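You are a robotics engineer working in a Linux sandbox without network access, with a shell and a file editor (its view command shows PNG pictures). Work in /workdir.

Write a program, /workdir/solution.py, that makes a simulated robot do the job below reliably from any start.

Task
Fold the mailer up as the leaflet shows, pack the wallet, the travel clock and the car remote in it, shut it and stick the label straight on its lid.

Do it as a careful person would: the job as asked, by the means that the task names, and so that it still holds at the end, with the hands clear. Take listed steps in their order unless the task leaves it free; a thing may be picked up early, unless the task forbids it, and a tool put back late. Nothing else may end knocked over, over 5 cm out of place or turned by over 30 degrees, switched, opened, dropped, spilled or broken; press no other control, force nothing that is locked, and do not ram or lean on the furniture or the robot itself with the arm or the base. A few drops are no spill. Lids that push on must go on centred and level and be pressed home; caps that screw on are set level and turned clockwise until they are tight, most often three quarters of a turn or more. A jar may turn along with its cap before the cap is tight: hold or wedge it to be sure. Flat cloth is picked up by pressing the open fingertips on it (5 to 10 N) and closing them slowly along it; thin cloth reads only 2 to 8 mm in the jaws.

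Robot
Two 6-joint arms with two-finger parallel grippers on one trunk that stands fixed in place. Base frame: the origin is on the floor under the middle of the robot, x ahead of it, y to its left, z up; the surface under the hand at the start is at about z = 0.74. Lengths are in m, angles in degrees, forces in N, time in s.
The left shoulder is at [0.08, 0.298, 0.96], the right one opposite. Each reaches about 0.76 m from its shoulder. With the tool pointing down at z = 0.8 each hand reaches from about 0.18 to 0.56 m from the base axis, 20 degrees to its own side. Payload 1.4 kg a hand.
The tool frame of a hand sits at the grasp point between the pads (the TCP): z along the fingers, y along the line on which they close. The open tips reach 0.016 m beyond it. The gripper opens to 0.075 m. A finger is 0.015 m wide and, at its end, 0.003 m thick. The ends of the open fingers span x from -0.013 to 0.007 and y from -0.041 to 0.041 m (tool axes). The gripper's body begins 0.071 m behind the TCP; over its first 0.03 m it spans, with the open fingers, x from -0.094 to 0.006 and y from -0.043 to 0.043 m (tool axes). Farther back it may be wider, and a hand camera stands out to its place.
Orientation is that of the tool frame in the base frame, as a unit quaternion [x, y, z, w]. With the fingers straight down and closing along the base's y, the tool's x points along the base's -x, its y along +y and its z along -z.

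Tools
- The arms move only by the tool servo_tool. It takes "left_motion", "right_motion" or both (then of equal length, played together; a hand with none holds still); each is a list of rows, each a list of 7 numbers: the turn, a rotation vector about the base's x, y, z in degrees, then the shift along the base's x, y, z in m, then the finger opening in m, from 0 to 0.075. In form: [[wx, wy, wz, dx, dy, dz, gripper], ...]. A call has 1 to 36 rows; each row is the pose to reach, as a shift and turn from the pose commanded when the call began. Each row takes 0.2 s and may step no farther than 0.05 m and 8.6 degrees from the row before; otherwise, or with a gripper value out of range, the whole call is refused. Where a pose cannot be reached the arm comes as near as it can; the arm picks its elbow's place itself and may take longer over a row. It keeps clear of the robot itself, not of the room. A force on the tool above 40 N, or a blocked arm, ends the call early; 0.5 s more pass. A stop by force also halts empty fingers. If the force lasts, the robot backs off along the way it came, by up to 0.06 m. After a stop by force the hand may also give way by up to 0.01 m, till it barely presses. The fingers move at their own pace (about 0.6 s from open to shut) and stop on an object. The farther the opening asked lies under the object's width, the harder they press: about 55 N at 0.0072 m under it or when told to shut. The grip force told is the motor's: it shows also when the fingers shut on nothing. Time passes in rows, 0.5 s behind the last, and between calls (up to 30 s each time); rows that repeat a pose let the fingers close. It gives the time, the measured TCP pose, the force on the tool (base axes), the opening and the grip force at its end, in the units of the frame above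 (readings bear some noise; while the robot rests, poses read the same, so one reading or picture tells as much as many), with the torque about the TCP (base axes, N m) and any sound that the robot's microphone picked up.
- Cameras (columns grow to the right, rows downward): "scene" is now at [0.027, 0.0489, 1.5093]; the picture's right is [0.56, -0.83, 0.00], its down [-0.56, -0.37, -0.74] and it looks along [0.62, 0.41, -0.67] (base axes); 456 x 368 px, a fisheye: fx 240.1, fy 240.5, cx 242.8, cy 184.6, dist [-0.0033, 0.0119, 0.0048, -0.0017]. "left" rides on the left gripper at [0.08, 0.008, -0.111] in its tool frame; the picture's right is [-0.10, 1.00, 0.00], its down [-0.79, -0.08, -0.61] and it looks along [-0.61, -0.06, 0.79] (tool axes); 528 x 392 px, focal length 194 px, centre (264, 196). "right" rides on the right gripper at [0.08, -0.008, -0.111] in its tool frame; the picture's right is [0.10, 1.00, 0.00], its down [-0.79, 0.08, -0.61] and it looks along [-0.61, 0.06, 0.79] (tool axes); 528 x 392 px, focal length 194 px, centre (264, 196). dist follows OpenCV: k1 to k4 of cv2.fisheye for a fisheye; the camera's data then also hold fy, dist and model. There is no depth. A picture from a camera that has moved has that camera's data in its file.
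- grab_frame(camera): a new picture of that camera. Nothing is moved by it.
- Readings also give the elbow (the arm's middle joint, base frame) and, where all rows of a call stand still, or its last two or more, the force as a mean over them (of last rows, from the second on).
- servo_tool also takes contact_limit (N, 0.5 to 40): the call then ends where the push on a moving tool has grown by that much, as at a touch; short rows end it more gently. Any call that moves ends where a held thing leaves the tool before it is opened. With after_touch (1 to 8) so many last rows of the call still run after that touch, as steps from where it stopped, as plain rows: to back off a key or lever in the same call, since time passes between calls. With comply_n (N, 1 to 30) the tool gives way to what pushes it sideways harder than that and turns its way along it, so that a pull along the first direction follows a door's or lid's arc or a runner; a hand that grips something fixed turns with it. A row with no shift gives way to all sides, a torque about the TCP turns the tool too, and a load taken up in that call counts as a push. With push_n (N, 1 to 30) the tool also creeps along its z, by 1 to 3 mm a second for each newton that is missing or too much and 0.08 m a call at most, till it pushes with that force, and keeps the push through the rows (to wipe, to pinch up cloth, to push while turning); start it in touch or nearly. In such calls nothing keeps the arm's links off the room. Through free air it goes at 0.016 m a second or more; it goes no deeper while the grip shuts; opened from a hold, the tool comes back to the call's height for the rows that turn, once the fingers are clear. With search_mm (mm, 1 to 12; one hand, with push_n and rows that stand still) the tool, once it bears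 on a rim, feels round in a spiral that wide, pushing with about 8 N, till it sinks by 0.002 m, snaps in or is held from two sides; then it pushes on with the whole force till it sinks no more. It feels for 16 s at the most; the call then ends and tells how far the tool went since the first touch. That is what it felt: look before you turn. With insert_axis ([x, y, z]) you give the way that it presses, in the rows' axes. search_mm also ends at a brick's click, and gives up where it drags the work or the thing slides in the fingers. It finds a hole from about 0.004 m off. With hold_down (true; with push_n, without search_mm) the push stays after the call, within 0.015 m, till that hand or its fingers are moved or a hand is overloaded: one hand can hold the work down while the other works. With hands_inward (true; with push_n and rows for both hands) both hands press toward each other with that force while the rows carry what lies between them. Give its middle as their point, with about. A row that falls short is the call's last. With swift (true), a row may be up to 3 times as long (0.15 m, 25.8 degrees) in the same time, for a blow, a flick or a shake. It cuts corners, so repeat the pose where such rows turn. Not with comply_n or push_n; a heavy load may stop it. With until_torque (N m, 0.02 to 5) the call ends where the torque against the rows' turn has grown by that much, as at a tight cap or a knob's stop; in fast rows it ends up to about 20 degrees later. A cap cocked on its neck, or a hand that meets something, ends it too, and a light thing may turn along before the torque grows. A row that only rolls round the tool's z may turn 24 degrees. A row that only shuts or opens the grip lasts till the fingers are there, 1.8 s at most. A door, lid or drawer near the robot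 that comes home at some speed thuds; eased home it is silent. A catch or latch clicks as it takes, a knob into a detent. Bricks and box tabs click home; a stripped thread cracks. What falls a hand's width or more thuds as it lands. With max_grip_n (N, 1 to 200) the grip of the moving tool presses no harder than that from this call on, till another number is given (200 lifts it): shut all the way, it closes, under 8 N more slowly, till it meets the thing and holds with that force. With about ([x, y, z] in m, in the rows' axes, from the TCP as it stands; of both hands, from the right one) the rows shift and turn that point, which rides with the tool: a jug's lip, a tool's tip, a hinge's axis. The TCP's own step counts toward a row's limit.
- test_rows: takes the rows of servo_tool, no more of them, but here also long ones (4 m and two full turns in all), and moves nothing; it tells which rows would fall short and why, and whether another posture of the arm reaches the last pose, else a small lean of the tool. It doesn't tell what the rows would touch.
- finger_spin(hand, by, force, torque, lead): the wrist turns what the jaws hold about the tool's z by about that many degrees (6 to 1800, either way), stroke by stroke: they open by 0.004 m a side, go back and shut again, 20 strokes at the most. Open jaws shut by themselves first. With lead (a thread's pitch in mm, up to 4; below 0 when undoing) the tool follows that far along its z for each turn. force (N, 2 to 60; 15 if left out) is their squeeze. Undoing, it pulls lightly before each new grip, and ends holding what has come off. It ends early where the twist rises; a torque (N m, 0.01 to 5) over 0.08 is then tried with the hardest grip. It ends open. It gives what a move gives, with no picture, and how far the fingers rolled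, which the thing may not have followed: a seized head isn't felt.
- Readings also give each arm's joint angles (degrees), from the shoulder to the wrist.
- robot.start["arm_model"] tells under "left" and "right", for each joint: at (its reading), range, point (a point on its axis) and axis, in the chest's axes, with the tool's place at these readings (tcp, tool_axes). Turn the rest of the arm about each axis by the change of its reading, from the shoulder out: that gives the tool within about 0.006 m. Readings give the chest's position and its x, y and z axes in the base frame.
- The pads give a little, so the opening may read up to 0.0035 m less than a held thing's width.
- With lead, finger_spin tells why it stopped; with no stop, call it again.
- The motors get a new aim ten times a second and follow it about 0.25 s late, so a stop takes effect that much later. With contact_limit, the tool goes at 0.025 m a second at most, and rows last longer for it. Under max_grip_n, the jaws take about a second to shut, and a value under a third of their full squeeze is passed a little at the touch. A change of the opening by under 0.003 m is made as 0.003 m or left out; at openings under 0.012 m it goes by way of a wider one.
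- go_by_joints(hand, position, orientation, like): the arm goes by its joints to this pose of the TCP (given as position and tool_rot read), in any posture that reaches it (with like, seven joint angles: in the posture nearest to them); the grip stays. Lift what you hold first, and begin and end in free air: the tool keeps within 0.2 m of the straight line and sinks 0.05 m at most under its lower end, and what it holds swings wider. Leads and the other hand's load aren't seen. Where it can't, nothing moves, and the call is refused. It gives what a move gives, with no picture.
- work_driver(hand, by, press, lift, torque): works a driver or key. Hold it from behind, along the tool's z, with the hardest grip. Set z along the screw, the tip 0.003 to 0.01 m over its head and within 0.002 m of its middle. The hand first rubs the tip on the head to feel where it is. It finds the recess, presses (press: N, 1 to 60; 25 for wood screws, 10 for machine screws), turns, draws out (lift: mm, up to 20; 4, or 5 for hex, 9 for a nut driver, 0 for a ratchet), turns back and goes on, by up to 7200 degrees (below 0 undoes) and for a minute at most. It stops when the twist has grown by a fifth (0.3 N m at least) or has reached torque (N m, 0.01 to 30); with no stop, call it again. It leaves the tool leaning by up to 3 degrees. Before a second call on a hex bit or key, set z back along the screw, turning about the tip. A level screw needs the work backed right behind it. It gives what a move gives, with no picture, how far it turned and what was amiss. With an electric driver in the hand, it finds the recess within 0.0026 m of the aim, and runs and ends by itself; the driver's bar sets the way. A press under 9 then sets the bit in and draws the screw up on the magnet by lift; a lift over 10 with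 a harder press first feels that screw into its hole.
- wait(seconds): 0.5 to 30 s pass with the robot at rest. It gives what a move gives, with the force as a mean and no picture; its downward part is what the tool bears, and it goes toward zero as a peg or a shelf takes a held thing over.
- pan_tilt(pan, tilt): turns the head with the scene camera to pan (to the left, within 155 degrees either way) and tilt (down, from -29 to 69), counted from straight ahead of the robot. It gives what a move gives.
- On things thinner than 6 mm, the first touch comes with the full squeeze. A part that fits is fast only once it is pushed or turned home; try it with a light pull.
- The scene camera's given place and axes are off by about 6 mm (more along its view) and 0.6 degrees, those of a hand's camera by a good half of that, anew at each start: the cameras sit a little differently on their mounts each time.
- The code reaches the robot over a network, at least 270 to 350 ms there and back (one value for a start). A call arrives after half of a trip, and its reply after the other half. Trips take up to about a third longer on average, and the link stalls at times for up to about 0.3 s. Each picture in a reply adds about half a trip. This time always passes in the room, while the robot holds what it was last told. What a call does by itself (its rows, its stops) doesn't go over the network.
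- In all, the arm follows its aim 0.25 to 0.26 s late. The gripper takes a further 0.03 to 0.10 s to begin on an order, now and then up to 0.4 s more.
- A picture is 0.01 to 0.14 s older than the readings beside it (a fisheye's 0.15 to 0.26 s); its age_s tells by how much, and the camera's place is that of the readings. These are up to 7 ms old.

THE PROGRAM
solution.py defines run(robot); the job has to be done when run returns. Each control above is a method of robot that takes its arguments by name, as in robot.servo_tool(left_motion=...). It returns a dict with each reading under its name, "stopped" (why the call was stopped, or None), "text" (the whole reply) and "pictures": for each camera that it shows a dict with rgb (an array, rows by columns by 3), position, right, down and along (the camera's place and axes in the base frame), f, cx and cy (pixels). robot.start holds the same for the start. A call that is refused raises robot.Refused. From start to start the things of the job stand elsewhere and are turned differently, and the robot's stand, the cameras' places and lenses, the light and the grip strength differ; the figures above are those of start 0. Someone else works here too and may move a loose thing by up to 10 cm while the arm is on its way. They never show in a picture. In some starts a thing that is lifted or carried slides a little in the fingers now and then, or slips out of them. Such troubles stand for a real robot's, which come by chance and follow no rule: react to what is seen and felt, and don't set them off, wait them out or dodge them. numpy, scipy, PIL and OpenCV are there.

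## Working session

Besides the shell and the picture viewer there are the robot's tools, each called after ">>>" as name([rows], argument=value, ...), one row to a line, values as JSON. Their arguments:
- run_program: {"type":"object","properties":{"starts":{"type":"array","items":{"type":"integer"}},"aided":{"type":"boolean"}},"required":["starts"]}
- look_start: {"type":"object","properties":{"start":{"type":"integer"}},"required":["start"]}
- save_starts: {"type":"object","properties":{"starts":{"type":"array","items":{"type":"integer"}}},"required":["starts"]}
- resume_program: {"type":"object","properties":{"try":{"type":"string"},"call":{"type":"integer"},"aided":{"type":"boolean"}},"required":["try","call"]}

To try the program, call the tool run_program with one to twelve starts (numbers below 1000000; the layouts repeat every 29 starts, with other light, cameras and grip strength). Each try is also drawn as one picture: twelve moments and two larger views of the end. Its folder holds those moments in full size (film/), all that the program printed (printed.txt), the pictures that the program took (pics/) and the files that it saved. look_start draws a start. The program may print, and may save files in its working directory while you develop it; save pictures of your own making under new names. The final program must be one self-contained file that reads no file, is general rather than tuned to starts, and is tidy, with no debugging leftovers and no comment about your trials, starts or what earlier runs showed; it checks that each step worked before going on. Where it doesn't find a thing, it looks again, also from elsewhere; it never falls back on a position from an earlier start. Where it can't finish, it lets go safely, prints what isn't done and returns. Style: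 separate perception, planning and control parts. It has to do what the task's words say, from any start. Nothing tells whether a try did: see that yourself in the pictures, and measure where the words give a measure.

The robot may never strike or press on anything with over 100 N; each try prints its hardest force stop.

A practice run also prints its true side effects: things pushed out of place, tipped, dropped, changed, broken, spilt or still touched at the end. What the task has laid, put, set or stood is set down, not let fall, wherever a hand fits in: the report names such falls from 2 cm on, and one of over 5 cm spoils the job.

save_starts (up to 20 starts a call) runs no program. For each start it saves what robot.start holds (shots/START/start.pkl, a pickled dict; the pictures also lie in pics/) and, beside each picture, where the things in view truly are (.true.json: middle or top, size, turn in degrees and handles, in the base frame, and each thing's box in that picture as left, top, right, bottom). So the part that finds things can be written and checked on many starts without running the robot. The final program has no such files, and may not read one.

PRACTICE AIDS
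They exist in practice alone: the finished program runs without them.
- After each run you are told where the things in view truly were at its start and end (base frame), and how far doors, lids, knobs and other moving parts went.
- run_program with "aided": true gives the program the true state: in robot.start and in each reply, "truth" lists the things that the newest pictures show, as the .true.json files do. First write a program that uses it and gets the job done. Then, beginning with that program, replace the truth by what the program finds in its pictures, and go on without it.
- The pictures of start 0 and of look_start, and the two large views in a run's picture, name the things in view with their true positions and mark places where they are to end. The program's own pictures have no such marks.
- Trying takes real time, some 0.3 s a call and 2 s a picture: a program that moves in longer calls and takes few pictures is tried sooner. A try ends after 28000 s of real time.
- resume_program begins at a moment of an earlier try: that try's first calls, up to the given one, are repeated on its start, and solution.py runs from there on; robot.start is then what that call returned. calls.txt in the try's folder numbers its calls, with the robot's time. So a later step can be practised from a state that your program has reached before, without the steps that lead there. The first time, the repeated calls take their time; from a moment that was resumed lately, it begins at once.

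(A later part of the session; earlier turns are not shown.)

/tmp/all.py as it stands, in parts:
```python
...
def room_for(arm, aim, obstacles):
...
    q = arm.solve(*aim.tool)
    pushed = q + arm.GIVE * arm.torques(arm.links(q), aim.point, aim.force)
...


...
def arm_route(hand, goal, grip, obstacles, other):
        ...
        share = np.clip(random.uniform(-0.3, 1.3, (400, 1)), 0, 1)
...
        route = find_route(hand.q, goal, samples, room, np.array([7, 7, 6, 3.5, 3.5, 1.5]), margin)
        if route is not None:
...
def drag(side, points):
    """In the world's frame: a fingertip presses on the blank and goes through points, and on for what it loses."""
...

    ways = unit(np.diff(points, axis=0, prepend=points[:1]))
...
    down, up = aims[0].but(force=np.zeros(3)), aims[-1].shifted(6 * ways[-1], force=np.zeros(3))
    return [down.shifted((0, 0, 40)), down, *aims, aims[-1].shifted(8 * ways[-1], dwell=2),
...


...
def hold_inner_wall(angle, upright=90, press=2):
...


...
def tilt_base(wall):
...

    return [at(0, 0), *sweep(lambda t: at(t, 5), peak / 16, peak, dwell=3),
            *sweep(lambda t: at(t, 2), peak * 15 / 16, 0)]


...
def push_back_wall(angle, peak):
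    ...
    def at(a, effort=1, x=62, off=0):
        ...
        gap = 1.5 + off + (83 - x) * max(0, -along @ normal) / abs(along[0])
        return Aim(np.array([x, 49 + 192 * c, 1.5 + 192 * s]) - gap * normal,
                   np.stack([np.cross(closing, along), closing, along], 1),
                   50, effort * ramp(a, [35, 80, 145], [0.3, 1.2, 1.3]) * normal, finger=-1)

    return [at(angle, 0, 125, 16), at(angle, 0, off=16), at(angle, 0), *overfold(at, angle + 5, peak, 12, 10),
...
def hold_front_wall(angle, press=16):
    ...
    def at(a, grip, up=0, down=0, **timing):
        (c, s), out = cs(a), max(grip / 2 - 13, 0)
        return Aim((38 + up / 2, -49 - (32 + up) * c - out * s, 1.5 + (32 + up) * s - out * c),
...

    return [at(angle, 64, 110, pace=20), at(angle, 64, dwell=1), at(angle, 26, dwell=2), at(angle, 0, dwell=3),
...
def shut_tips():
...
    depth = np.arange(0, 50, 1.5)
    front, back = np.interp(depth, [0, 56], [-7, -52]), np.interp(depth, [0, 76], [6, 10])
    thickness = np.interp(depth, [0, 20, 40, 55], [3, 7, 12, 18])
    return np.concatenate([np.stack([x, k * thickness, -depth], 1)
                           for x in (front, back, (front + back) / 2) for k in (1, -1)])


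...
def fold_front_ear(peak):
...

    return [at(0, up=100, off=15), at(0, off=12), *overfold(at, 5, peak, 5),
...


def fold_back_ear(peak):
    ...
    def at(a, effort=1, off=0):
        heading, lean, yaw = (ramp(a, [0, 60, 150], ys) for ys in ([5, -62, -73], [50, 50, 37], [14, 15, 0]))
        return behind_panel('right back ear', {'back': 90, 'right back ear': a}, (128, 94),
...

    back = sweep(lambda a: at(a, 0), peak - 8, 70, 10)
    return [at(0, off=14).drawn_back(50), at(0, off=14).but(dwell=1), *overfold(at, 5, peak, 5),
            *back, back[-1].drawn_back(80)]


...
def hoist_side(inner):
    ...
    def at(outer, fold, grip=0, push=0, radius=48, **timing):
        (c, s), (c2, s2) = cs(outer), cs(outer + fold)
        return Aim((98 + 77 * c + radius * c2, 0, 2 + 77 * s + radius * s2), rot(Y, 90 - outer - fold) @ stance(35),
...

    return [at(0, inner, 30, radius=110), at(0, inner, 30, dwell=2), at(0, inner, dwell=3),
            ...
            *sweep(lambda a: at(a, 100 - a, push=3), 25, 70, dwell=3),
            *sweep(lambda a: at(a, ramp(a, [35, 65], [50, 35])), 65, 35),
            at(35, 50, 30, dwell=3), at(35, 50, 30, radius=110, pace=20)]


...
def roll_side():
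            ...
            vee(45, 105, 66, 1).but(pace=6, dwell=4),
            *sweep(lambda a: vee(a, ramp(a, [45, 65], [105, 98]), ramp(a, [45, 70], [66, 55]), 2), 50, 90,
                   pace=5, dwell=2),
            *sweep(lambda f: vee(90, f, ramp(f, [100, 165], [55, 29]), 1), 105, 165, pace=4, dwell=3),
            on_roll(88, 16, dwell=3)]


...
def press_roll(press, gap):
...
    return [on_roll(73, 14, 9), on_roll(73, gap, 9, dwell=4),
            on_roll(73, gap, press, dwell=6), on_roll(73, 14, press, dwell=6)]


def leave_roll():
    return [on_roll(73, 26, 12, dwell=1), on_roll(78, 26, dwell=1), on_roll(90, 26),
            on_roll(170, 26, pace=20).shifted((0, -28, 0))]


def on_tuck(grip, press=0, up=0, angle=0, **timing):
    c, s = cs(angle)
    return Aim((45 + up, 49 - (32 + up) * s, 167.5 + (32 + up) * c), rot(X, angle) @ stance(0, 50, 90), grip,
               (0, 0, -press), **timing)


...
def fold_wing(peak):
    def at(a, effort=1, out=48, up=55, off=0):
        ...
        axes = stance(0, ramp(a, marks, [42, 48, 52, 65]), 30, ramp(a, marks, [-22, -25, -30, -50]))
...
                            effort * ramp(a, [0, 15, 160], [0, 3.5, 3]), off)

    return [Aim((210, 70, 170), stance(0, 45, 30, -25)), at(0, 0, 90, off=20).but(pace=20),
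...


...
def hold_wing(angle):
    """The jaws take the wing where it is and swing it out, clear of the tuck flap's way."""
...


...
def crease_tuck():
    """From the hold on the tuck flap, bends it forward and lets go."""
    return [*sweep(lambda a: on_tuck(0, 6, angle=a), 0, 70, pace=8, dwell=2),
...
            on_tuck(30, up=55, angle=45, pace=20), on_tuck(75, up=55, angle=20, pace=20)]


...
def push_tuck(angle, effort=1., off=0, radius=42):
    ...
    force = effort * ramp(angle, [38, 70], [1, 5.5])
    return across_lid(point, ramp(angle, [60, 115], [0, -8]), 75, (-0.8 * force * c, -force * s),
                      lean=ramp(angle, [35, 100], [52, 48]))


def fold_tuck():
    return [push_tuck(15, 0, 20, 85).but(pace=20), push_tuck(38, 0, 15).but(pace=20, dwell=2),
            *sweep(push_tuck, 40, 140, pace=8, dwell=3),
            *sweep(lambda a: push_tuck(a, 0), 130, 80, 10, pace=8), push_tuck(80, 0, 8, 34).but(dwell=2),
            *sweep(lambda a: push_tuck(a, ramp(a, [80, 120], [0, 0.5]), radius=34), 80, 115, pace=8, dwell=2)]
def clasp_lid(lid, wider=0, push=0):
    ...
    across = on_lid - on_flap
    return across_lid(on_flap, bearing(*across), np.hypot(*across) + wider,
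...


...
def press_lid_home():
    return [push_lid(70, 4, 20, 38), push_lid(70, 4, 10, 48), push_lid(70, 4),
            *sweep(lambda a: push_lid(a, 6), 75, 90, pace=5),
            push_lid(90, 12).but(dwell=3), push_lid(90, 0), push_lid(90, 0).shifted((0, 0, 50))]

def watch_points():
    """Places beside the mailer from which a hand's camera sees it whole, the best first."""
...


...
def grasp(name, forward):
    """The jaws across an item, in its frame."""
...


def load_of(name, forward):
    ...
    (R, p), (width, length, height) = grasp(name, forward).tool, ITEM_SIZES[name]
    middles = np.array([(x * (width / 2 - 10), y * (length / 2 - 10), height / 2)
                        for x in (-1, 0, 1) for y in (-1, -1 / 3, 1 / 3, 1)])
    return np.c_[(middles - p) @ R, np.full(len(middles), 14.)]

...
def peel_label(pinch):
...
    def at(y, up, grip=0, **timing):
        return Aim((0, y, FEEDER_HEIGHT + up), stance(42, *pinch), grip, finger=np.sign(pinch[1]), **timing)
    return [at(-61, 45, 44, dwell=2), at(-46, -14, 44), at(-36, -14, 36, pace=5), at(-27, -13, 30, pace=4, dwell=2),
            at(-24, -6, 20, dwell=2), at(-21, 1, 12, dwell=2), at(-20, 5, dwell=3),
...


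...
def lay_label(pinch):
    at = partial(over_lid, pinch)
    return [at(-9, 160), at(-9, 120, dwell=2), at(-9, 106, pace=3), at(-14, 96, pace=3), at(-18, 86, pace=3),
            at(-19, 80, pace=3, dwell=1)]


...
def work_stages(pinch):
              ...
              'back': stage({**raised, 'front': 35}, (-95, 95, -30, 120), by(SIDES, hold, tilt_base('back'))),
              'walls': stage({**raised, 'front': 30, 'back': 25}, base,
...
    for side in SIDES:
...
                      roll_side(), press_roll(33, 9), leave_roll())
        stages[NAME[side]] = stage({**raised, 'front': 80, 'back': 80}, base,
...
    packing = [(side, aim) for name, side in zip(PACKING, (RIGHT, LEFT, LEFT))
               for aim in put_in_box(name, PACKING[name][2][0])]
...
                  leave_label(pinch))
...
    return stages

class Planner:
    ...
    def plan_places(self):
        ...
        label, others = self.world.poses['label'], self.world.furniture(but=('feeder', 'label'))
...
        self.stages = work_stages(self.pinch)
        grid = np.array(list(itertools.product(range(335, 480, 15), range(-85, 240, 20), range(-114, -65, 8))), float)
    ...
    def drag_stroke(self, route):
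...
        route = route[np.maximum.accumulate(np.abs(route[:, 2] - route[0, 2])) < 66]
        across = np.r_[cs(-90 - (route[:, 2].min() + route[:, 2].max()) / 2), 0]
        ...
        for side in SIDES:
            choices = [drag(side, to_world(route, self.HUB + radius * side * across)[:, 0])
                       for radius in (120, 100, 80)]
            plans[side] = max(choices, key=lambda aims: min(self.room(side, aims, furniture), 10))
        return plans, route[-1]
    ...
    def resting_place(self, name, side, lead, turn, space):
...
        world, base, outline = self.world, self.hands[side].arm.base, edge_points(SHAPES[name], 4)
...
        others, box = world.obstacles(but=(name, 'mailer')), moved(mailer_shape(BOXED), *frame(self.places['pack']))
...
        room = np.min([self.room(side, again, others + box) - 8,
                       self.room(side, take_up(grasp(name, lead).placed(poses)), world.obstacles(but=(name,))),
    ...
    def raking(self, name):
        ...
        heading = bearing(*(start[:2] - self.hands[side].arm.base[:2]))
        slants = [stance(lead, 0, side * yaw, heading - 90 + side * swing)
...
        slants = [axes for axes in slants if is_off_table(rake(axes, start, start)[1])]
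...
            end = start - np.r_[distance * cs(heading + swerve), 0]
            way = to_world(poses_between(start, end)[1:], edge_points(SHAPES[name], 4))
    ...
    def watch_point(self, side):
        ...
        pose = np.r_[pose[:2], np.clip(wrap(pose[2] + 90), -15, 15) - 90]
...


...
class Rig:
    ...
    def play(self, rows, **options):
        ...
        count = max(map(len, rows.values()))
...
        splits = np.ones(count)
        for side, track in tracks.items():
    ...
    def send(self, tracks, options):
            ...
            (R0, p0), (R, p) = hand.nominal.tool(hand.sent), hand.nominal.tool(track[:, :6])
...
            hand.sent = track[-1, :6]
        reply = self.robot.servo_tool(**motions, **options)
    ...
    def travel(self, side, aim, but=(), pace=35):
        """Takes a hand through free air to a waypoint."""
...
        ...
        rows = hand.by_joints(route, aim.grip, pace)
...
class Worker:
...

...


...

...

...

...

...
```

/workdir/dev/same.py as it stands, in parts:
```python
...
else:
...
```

```bash
cd /workdir; cat > /tmp/e.py <<'E'
import glob
R={}
def L(f,a,b,t): R.setdefault(f,[]).append((a,b,t.lstrip('\n')))
L(3,93,93,'''    """The room (mm) that waypoints leave to the obstacles and the joints' ends, and the motors' aim to the trunk."""
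''')
L(3,152,152,'''        strays = random.normal(0, scatter, (400, 6)) * random.uniform(0.3, 1.3, (400, 1))
        samples = hand.q + share * (goal - hand.q) + strays
''')
L(3,165,170,'''    def axes(x):
        return stance(ramp(x, [230, 450, 620], [-10, 10, 40]), 18 * side, side * ramp(x, [230, 330], [50, 0]), -90)

    ways = unit(np.diff(points, axis=0, prepend=points[:1]))
    aims = [Aim(p + [0, 0, BOARD], axes(p[0]), force=3.5 * way - [0, 0, 5], pace=12) for p, way in zip(points, ways)]
    down, up = aims[0].but(force=np.zeros(3)), aims[-1].shifted(6 * ways[-1], force=np.zeros(3))
    return [down.shifted((0, 0, 40)), down, *aims, aims[-1].shifted(8 * ways[-1], dwell=2),
            up.but(force=aims[0].force), up, up.shifted((0, 0, 40))]
''')
L(3,206,208,'''    at, steep = on_inner_wall, min(angle + 14, upright - 2)
    return [at(steep, grip=50, radius=110), at(steep, grip=50, dwell=2), at(steep, dwell=4),
            *sweep(lambda a: at(a, press=2), steep + 2, upright), at(upright, press=press, dwell=1)]
''')
L(3,227,227,'''    return [at(0, 0), *sweep(lambda t: at(t, 5), peak / 16, peak, dwell=3),
            *sweep(lambda t: at(t, 2), peak * 15 / 16, 0)]
''')
L(3,255,256,'''        return Aim(np.array([x, 49 + 192 * c, 1.5 + 192 * s]) - gap * normal,
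                   np.stack([np.cross(closing, along), closing, along], 1),
                   50, effort * ramp(a, [35, 80, 145], [0.3, 1.2, 1.3]) * normal, finger=-1)
''')
L(3,266,267,'''        return Aim((38 + up / 2, -49 - (32 + up) * c - out * s, 1.5 + (32 + up) * s - out * c),
                   rot(X, 90 - a) @ stance(0, 28, 90), grip, (0, 0, -down), **timing)
''')
L(3,274,277,'''    """Points on the skin of the shut fingers, in the tool's axes and counted from their tips."""
    depth = np.arange(0, 50, 1.5)
    front, back = np.interp(depth, [0, 56], [-7, -52]), np.interp(depth, [0, 76], [6, 10])
    thickness = np.interp(depth, [0, 20, 40, 55], [3, 7, 12, 18])
    return np.concatenate([np.stack([x, k * thickness, -depth], 1)
                           for x in (front, back, (front + back) / 2) for k in (1, -1)])
''')
L(3,297,298,'''    return [at(0, up=100, off=15), at(0, off=12), *overfold(at, 5, peak, 5),
            *sweep(lambda a: at(a, 0), peak - 8, 70, 10), at(70, 0, up=100, off=10)]
''')
L(3,305,306,'''        return behind_panel('right back ear', {'back': 90, 'right back ear': a}, (128, 94),
                            stance(0, lean, yaw, heading), effort * ramp(a, [0, 15, 150], [0, 2, 2.8]), off)
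''')
L(3,309,309,'''    return [at(0, off=14).drawn_back(50), at(0, off=14).but(dwell=1), *overfold(at, 5, peak, 5),
            *back, back[-1].drawn_back(80)]
''')
L(3,325,326,'''        return Aim((98 + 77 * c + radius * c2, 0, 2 + 77 * s + radius * s2), rot(Y, 90 - outer - fold) @ stance(35),
                   grip, (-push * c, 0, -push * s), depth=16, **timing)
''')
L(3,331,331,'''            *sweep(lambda a: at(a, ramp(a, [35, 65], [50, 35])), 65, 35),
            at(35, 50, 30, dwell=3), at(35, 50, 30, radius=110, pace=20)]
''')
L(3,355,356,'''            *sweep(lambda a: vee(a, ramp(a, [45, 65], [105, 98]), ramp(a, [45, 70], [66, 55]), 2), 50, 90,
                   pace=5, dwell=2),
            *sweep(lambda f: vee(90, f, ramp(f, [100, 165], [55, 29]), 1), 105, 165, pace=4, dwell=3),
            on_roll(88, 16, dwell=3)]
''')
L(3,364,365,'''    """The jaws, all but shut on the roll, keep the tabs over their slots as the palm presses, then let it slide."""
    return [on_roll(73, 14, 9), on_roll(73, gap, 9, dwell=4),
            on_roll(73, gap, press, dwell=6), on_roll(73, 14, press, dwell=6)]
''')
L(3,369,369,'''    return [on_roll(73, 26, 12, dwell=1), on_roll(78, 26, dwell=1), on_roll(90, 26),
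            on_roll(170, 26, pace=20).shifted((0, -28, 0))]
''')
L(3,374,374,'''    return Aim((45 + up, 49 - (32 + up) * s, 167.5 + (32 + up) * c), rot(X, angle) @ stance(0, 50, 90), grip,
               (0, 0, -press), **timing)
''')
L(3,391,396,'''        return behind_panel('right wing', {'back': 90, 'right wing': a}, (87 + out, 120 + up), axes,
                            effort * ramp(a, [0, 15, 160], [0, 3.5, 3]), off)

    return [Aim((210, 70, 170), stance(0, 45, 30, -25)), at(0, 0, 90, off=20).but(pace=20),
            at(0, 0, off=12).but(pace=20), *overfold(at, 5, peak, 6),
            *sweep(lambda a: at(a, 0), peak - 10, 80, 10), at(80, 0, off=20), at(80, 0, up=120, off=70)]
''')
L(3,406,406,'''    wide = on_wing(angle, 25)
    return [wide.drawn_back(90, dwell=0, pace=20), wide, on_wing(angle), on_wing(78, press=2)]
''')
L(3,417,418,'''    return [*sweep(lambda a: on_tuck(0, 6, angle=a), 0, 70, pace=8, dwell=2),
            *sweep(lambda a: on_tuck(0, angle=a), 65, 45, pace=8), on_tuck(30, angle=45, dwell=2),
            on_tuck(30, up=55, angle=45, pace=20), on_tuck(75, up=55, angle=20, pace=20)]
''')
L(3,436,436,'''    return across_lid(point, ramp(angle, [60, 115], [0, -8]), 75, (-0.8 * force * c, -force * s),
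                      lean=ramp(angle, [35, 100], [52, 48]))
''')
L(3,440,440,'''    return [push_tuck(15, 0, 20, 85).but(pace=20), push_tuck(38, 0, 15).but(pace=20, dwell=2),
            *sweep(push_tuck, 40, 140, pace=8, dwell=3),
''')
L(3,449,450,'''    return across_lid(on_flap, bearing(*across), np.hypot(*across) + wider,
                      (0.3 * push, -push - ramp(lid, [0, 20], [0, 4])), lean=ramp(lid, [5, 50], [48, 28]))
''')
L(3,462,462,'''    return [push_lid(70, 4, 20, 38), push_lid(70, 4, 10, 48), push_lid(70, 4),
            *sweep(lambda a: push_lid(a, 6), 75, 90, pace=5),
''')
L(3,468,469,'''    places = ((200, 15, 165), (18, 45, 62)), ((210, -40, 190), (30, 35, 45)), ((180, 30, 210), (10, 30, 80))
    return [Aim(point, stance(*angles), 75, pace=30, dwell=2) for point, angles in places]
''')
L(3,483,483,'''    height = ramp(forward, [-24, -6, 12, 40], [9, 5.5, 5.5, 8.5])
    return Aim((0, 0.3 * forward, height), stance(forward), min(ITEM_SIZES[name][0] + 24, 75))
''')
L(3,489,489,'''    middles = np.array([(x * (width / 2 - 10), y * (length / 2 - 10), height / 2)
                        for x in (-1, 0, 1) for y in (-1, -1 / 3, 1 / 3, 1)])
''')
L(3,525,525,'''    """In the label's frame: the lower finger goes under its free end, the jaws shut and lift it off the feeder."""
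''')
L(3,530,531,'''            at(-24, -6, 20, dwell=2), at(-21, 1, 12, dwell=2), at(-20, 5, dwell=3),
            at(-16, 25, pace=3), at(-16, 40, pace=3), at(-24, 80, pace=5)]
''')
L(3,546,546,'''    return [at(-9, 160), at(-9, 120, dwell=2), at(-9, 106, pace=3), at(-14, 96, pace=3), at(-18, 86, pace=3),
            at(-19, 80, pace=3, dwell=1)]
''')
L(3,609,617,'''              'walls': stage({**raised, 'front': 30, 'back': 25}, base,
                             front + by(SIDES, hold) + by([RIGHT], hold_inner_wall(47, ANCHORED, 12))
                             + by([LEFT], push_front_wall(35, 148), push_back_wall(30, 148)))}
    for side in SIDES:
        building = by([side], fold_back_ear(150), fold_front_ear(145), push_lid_back(87, 5), hoist_side(47),
                      roll_side(), press_roll(33, 9), leave_roll())
        stages[NAME[side]] = stage({**raised, 'front': 80, 'back': 80}, base,
                                   front + by([-side], hold_tuck(78, 5, 9)) + building)
    packing = [(side, aim) for name, side in zip(PACKING, (RIGHT, LEFT, LEFT))
               for aim in put_in_box(name, PACKING[name][2][0])]
    shutting = by([RIGHT], crease_tuck(), fold_tuck(), lower_lid(), press_lid_home(), lay_label(pinch),
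                  leave_label(pinch))
    stages['pack'] = stage(BOXED, base, front + packing)
    stages['shut'] = stage(BOXED, base, front + by(SIDES, hold_tuck(87, -2), fold_wing(160))
                           + by([LEFT], hold_wing(87), pin_label()) + shutting)
''')
L(3,646,646,'''        rooms = [min(self.room(RIGHT, placed(peel_label(pinch), RIGHT, label), others), 11) for pinch in PINCHES]
        self.pinch = PINCHES[np.argmax(rooms)]
''')
L(3,684,684,'''        """Waypoints by which two fingertips take the blank along as much of a route as they can, and its pose then."""
''')
L(3,689,689,'''            choices = [drag(side, to_world(route, self.HUB + radius * side * across)[:, 0])
                       for radius in (120, 100, 80)]
''')
L(3,717,717,'''        """The nearest pose, out of the way if it can be, where a grasp can leave an item within reach for packing."""
''')
L(3,719,720,'''        spots = itertools.product(range(220, 600, 25), -side * np.arange(100, 700, 25), (0, -30, 30))
        poses = np.array([(x, y, bearing(x - base[0], y - base[1]) - 90 + twist) for x, y, twist in spots])
''')
L(3,722,722,'''        packing = grasp(name, PACKING[name][2][0])
        again = [aim for twist in (-14, 14) for aim in take_up(packing.placed(poses + [0, 0, twist]))]
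''')
L(3,740,741,'''        slants = [stance(lead, 0, side * yaw, heading - 90 + side * swing)
                  for lead in (15, 0, 30, -15, 42, -28, 52, 58, 62) for yaw in (0, -90, 90) for swing in (0, -12, -24)]
''')
L(3,743,744,'''        part_way, swerves = None, (0, -12, 12, -25, 25, -50, 50, -90, 90, 180)
        for margin, distance, swerve in itertools.product((10, -20), range(70, 350, 35), swerves):
''')
L(3,787,787,'''        free = (aim for aim in placed(watch_points(), side, pose) if self.room(side, [aim], obstacles) > 12)
        return next(free, parked(side))
''')
L(4,138,138,'''        tracks = {side: np.array([[*self.hands[side].sent, own[0][6]], *own] + [own[-1]] * (count - len(own)))
                  for side, own in rows.items()}
''')
L(4,157,157,'''            rows = np.hstack([turn_between(R0, R), (p - p0) / 1000, track[:, 6:].clip(0, 75) / 1000])
            motions[f'{hand.name}_motion'] = rows.tolist()
''')
L(4,210,211,'''        hand, obstacles = self.hands[side], self.world.obstacles(but)
        route = arm_route(hand, hand.solve(*aim.tool), max(aim.grip, hand.width), obstacles, self.hands[-side])
''')
L(5,80,80,'''            room = min(clearance(middles, radii, self.world.obstacles()), (middles[:, 2] - radii).min())
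            if hand.adrift or len(hand.load) or room < 10:
''')
L(5,137,137,'''        """Finds a thing in the picture, or else in new ones with the head turned. One that got hidden is not lost."""
''')
L(5,192,192,'''            seen = self.eyes.close_up(name, side)
            if not seen or np.linalg.norm(pose_change(planned, self.poses[name]) * [1, 1, 2]) > 35:
''')
L(5,252,252,'''                space = self.planner.work_space(self.planner.stages, self.planner.blank_route())
                self.attempt(self.put_aside, name, space)
''')
L(5,266,266,'''        self.until(partial(self.planner.is_placed, 'prise'), stroke, self.look, 'the blank is not in its place', 12)
''')
L(5,377,377,'''        self.crease(part(side, 'front ear'), 60, lambda count: self.held(side, fold_front_ear(143 + 3 * count)),
                    range(0, 104, 6))
''')
L(5,411,411,'''        self.folds.update({name: 90 for name in (outer, top, inner, part(side, 'front ear'), part(side, 'back ear'))},
                          front=88, back=87)
''')
L(5,441,441,'''            self.crease(part(side, 'wing'), 76, lambda count: self.under_tuck(side, fold_wing(151 + 4 * count)),
                        range(0, 110, 4))
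''')
L(5,503,503,'''            raise Trouble(f'the lid stands at {self.folds["lid"]:.0f} degrees, the label is {skew:.0f} degrees askew')
''')
for f,edits in R.items():
    p=glob.glob(f'/workdir/src/{f}*.py')[0]; lines=open(p).read().splitlines(True)
    for a,b,t in sorted(edits,reverse=True): lines[a-1:b]=[t]
    open(p,'w').write(''.join(lines))
E
cp -r src /tmp/src_pre; python /tmp/e.py; cat src/[0-9]*.py > /tmp/all.py; python -m py_compile /tmp/all.py; for f in src/*.py; do awk -v f=$(basename $f | cut -c1) 'length>120{print f":"NR":"$0}' $f; done; cd dev; NOISE=1 python same.py cmp | cut -c1-250
```

```text
The mailer is packed and shut. Its label lies within 0 degrees of straight.
12 8/0 84/1 216/26 316/0 465/1 533/0 751/2 933/4 1009/1 1056/2 1103/2 1213/1 1285/0 1331/1 1389/0 1399/0 calls 316 raki clo>[501. 626.] raki rem>[ 428. -296.] wal>[501. 525.] drag rem>[432.  -3.] clo>[432.  63.] wal>[425.  29.]
    (0, 90) {'prise': (395, 35, -98), 'front': (395, 35, -98), 'back': (395, 35, -98), 'walls': (395, 95, -90), 'right': (380, 75, -82), 'left': (380, -5, -98), 'pack': (425, 35, -90), 'shut': (410, 15, -90)} {'lay the blank :F5r': -2, 'lay the label
The mailer is packed and shut. Its label lies within 0 degrees of straight.
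1 11/0 94/1 163/13 262/0 385/1 452/0 669/2 850/4 968/4 1054/5 1095/1 1206/1 1278/0 1325/1 1383/0 1393/0 calls 314 wal>[349. 379.] clo>[500. 379.] drag rem>[ 445. -275.] rem>[432.  -3.] clo>[522. 377.] clo>[432.  63.] wal>[425.  29.]
    (0, 90) {'right': (380, 35, -82), 'left': (380, -5, -98), 'pack': (425, 35, -90), 'shut': (410, 15, -90)} {'find the thing:F3l': -88, 'measure the ar:F3l': -89, 'lay the blank :F3l': -88, 'raise the inne:F3l': -88, 'break the long:F3l': -88, 'bui
610 610 0.0
```

```bash
cd /workdir; python - <<'E'
p='dev/devrun.py'; s=open(p).read()
s=s.replace("def short(n)","""LAST={'score':0,'share':0}; _match,_fit=match,fit
def match(*a): x=_match(*a); LAST['score']=x[0]; return x
def fit(*a): x=_fit(*a); LAST['share']=x.share; return x
def short(n)""",1)
s=s.replace("self.share","LAST[\"share\"]")
s=s.replace("log('close',name,ok,round(float(self.score),2)","log('close',name,ok,round(float(LAST['score']),2)")
s=s.replace("log('in box',n,ok,round(float(self.score),2),","log('in box',n,ok,")
s=s.replace("log('label',None if x is None else pose_change(g,x).round(1),round(float(self.score),2),","log('label',None if x is None else np.r_[to_local(job.poses['mailer'],x*[1,1,0])[:2],wrap(x[2]-job.poses['mailer'][2])].round(1),round(LAST['share'],2),")
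s=s.replace("job.eyes.misfits.round(1)","(lambda c:np.sqrt(np.mean(c.misfits(np.r_[c.errors,np.ravel(c.placings)])**2,axis=1)))(job.eyes.calibration).round(1)")
s=s.replace("wrap(d[2],180)","wrap(2*d[2])/2").replace("wrap(L['yaw']-M['yaw'],180)","wrap(2*(L['yaw']-M['yaw']))/2")
open(p,'w').write(s)
E
grep -n "self.score\|wrap(.*,180)" dev/devrun.py | cut -c1-80; dev/mk.sh "aid=False,patience=8"; cp -r src src_127
```

```text
(no output)
```

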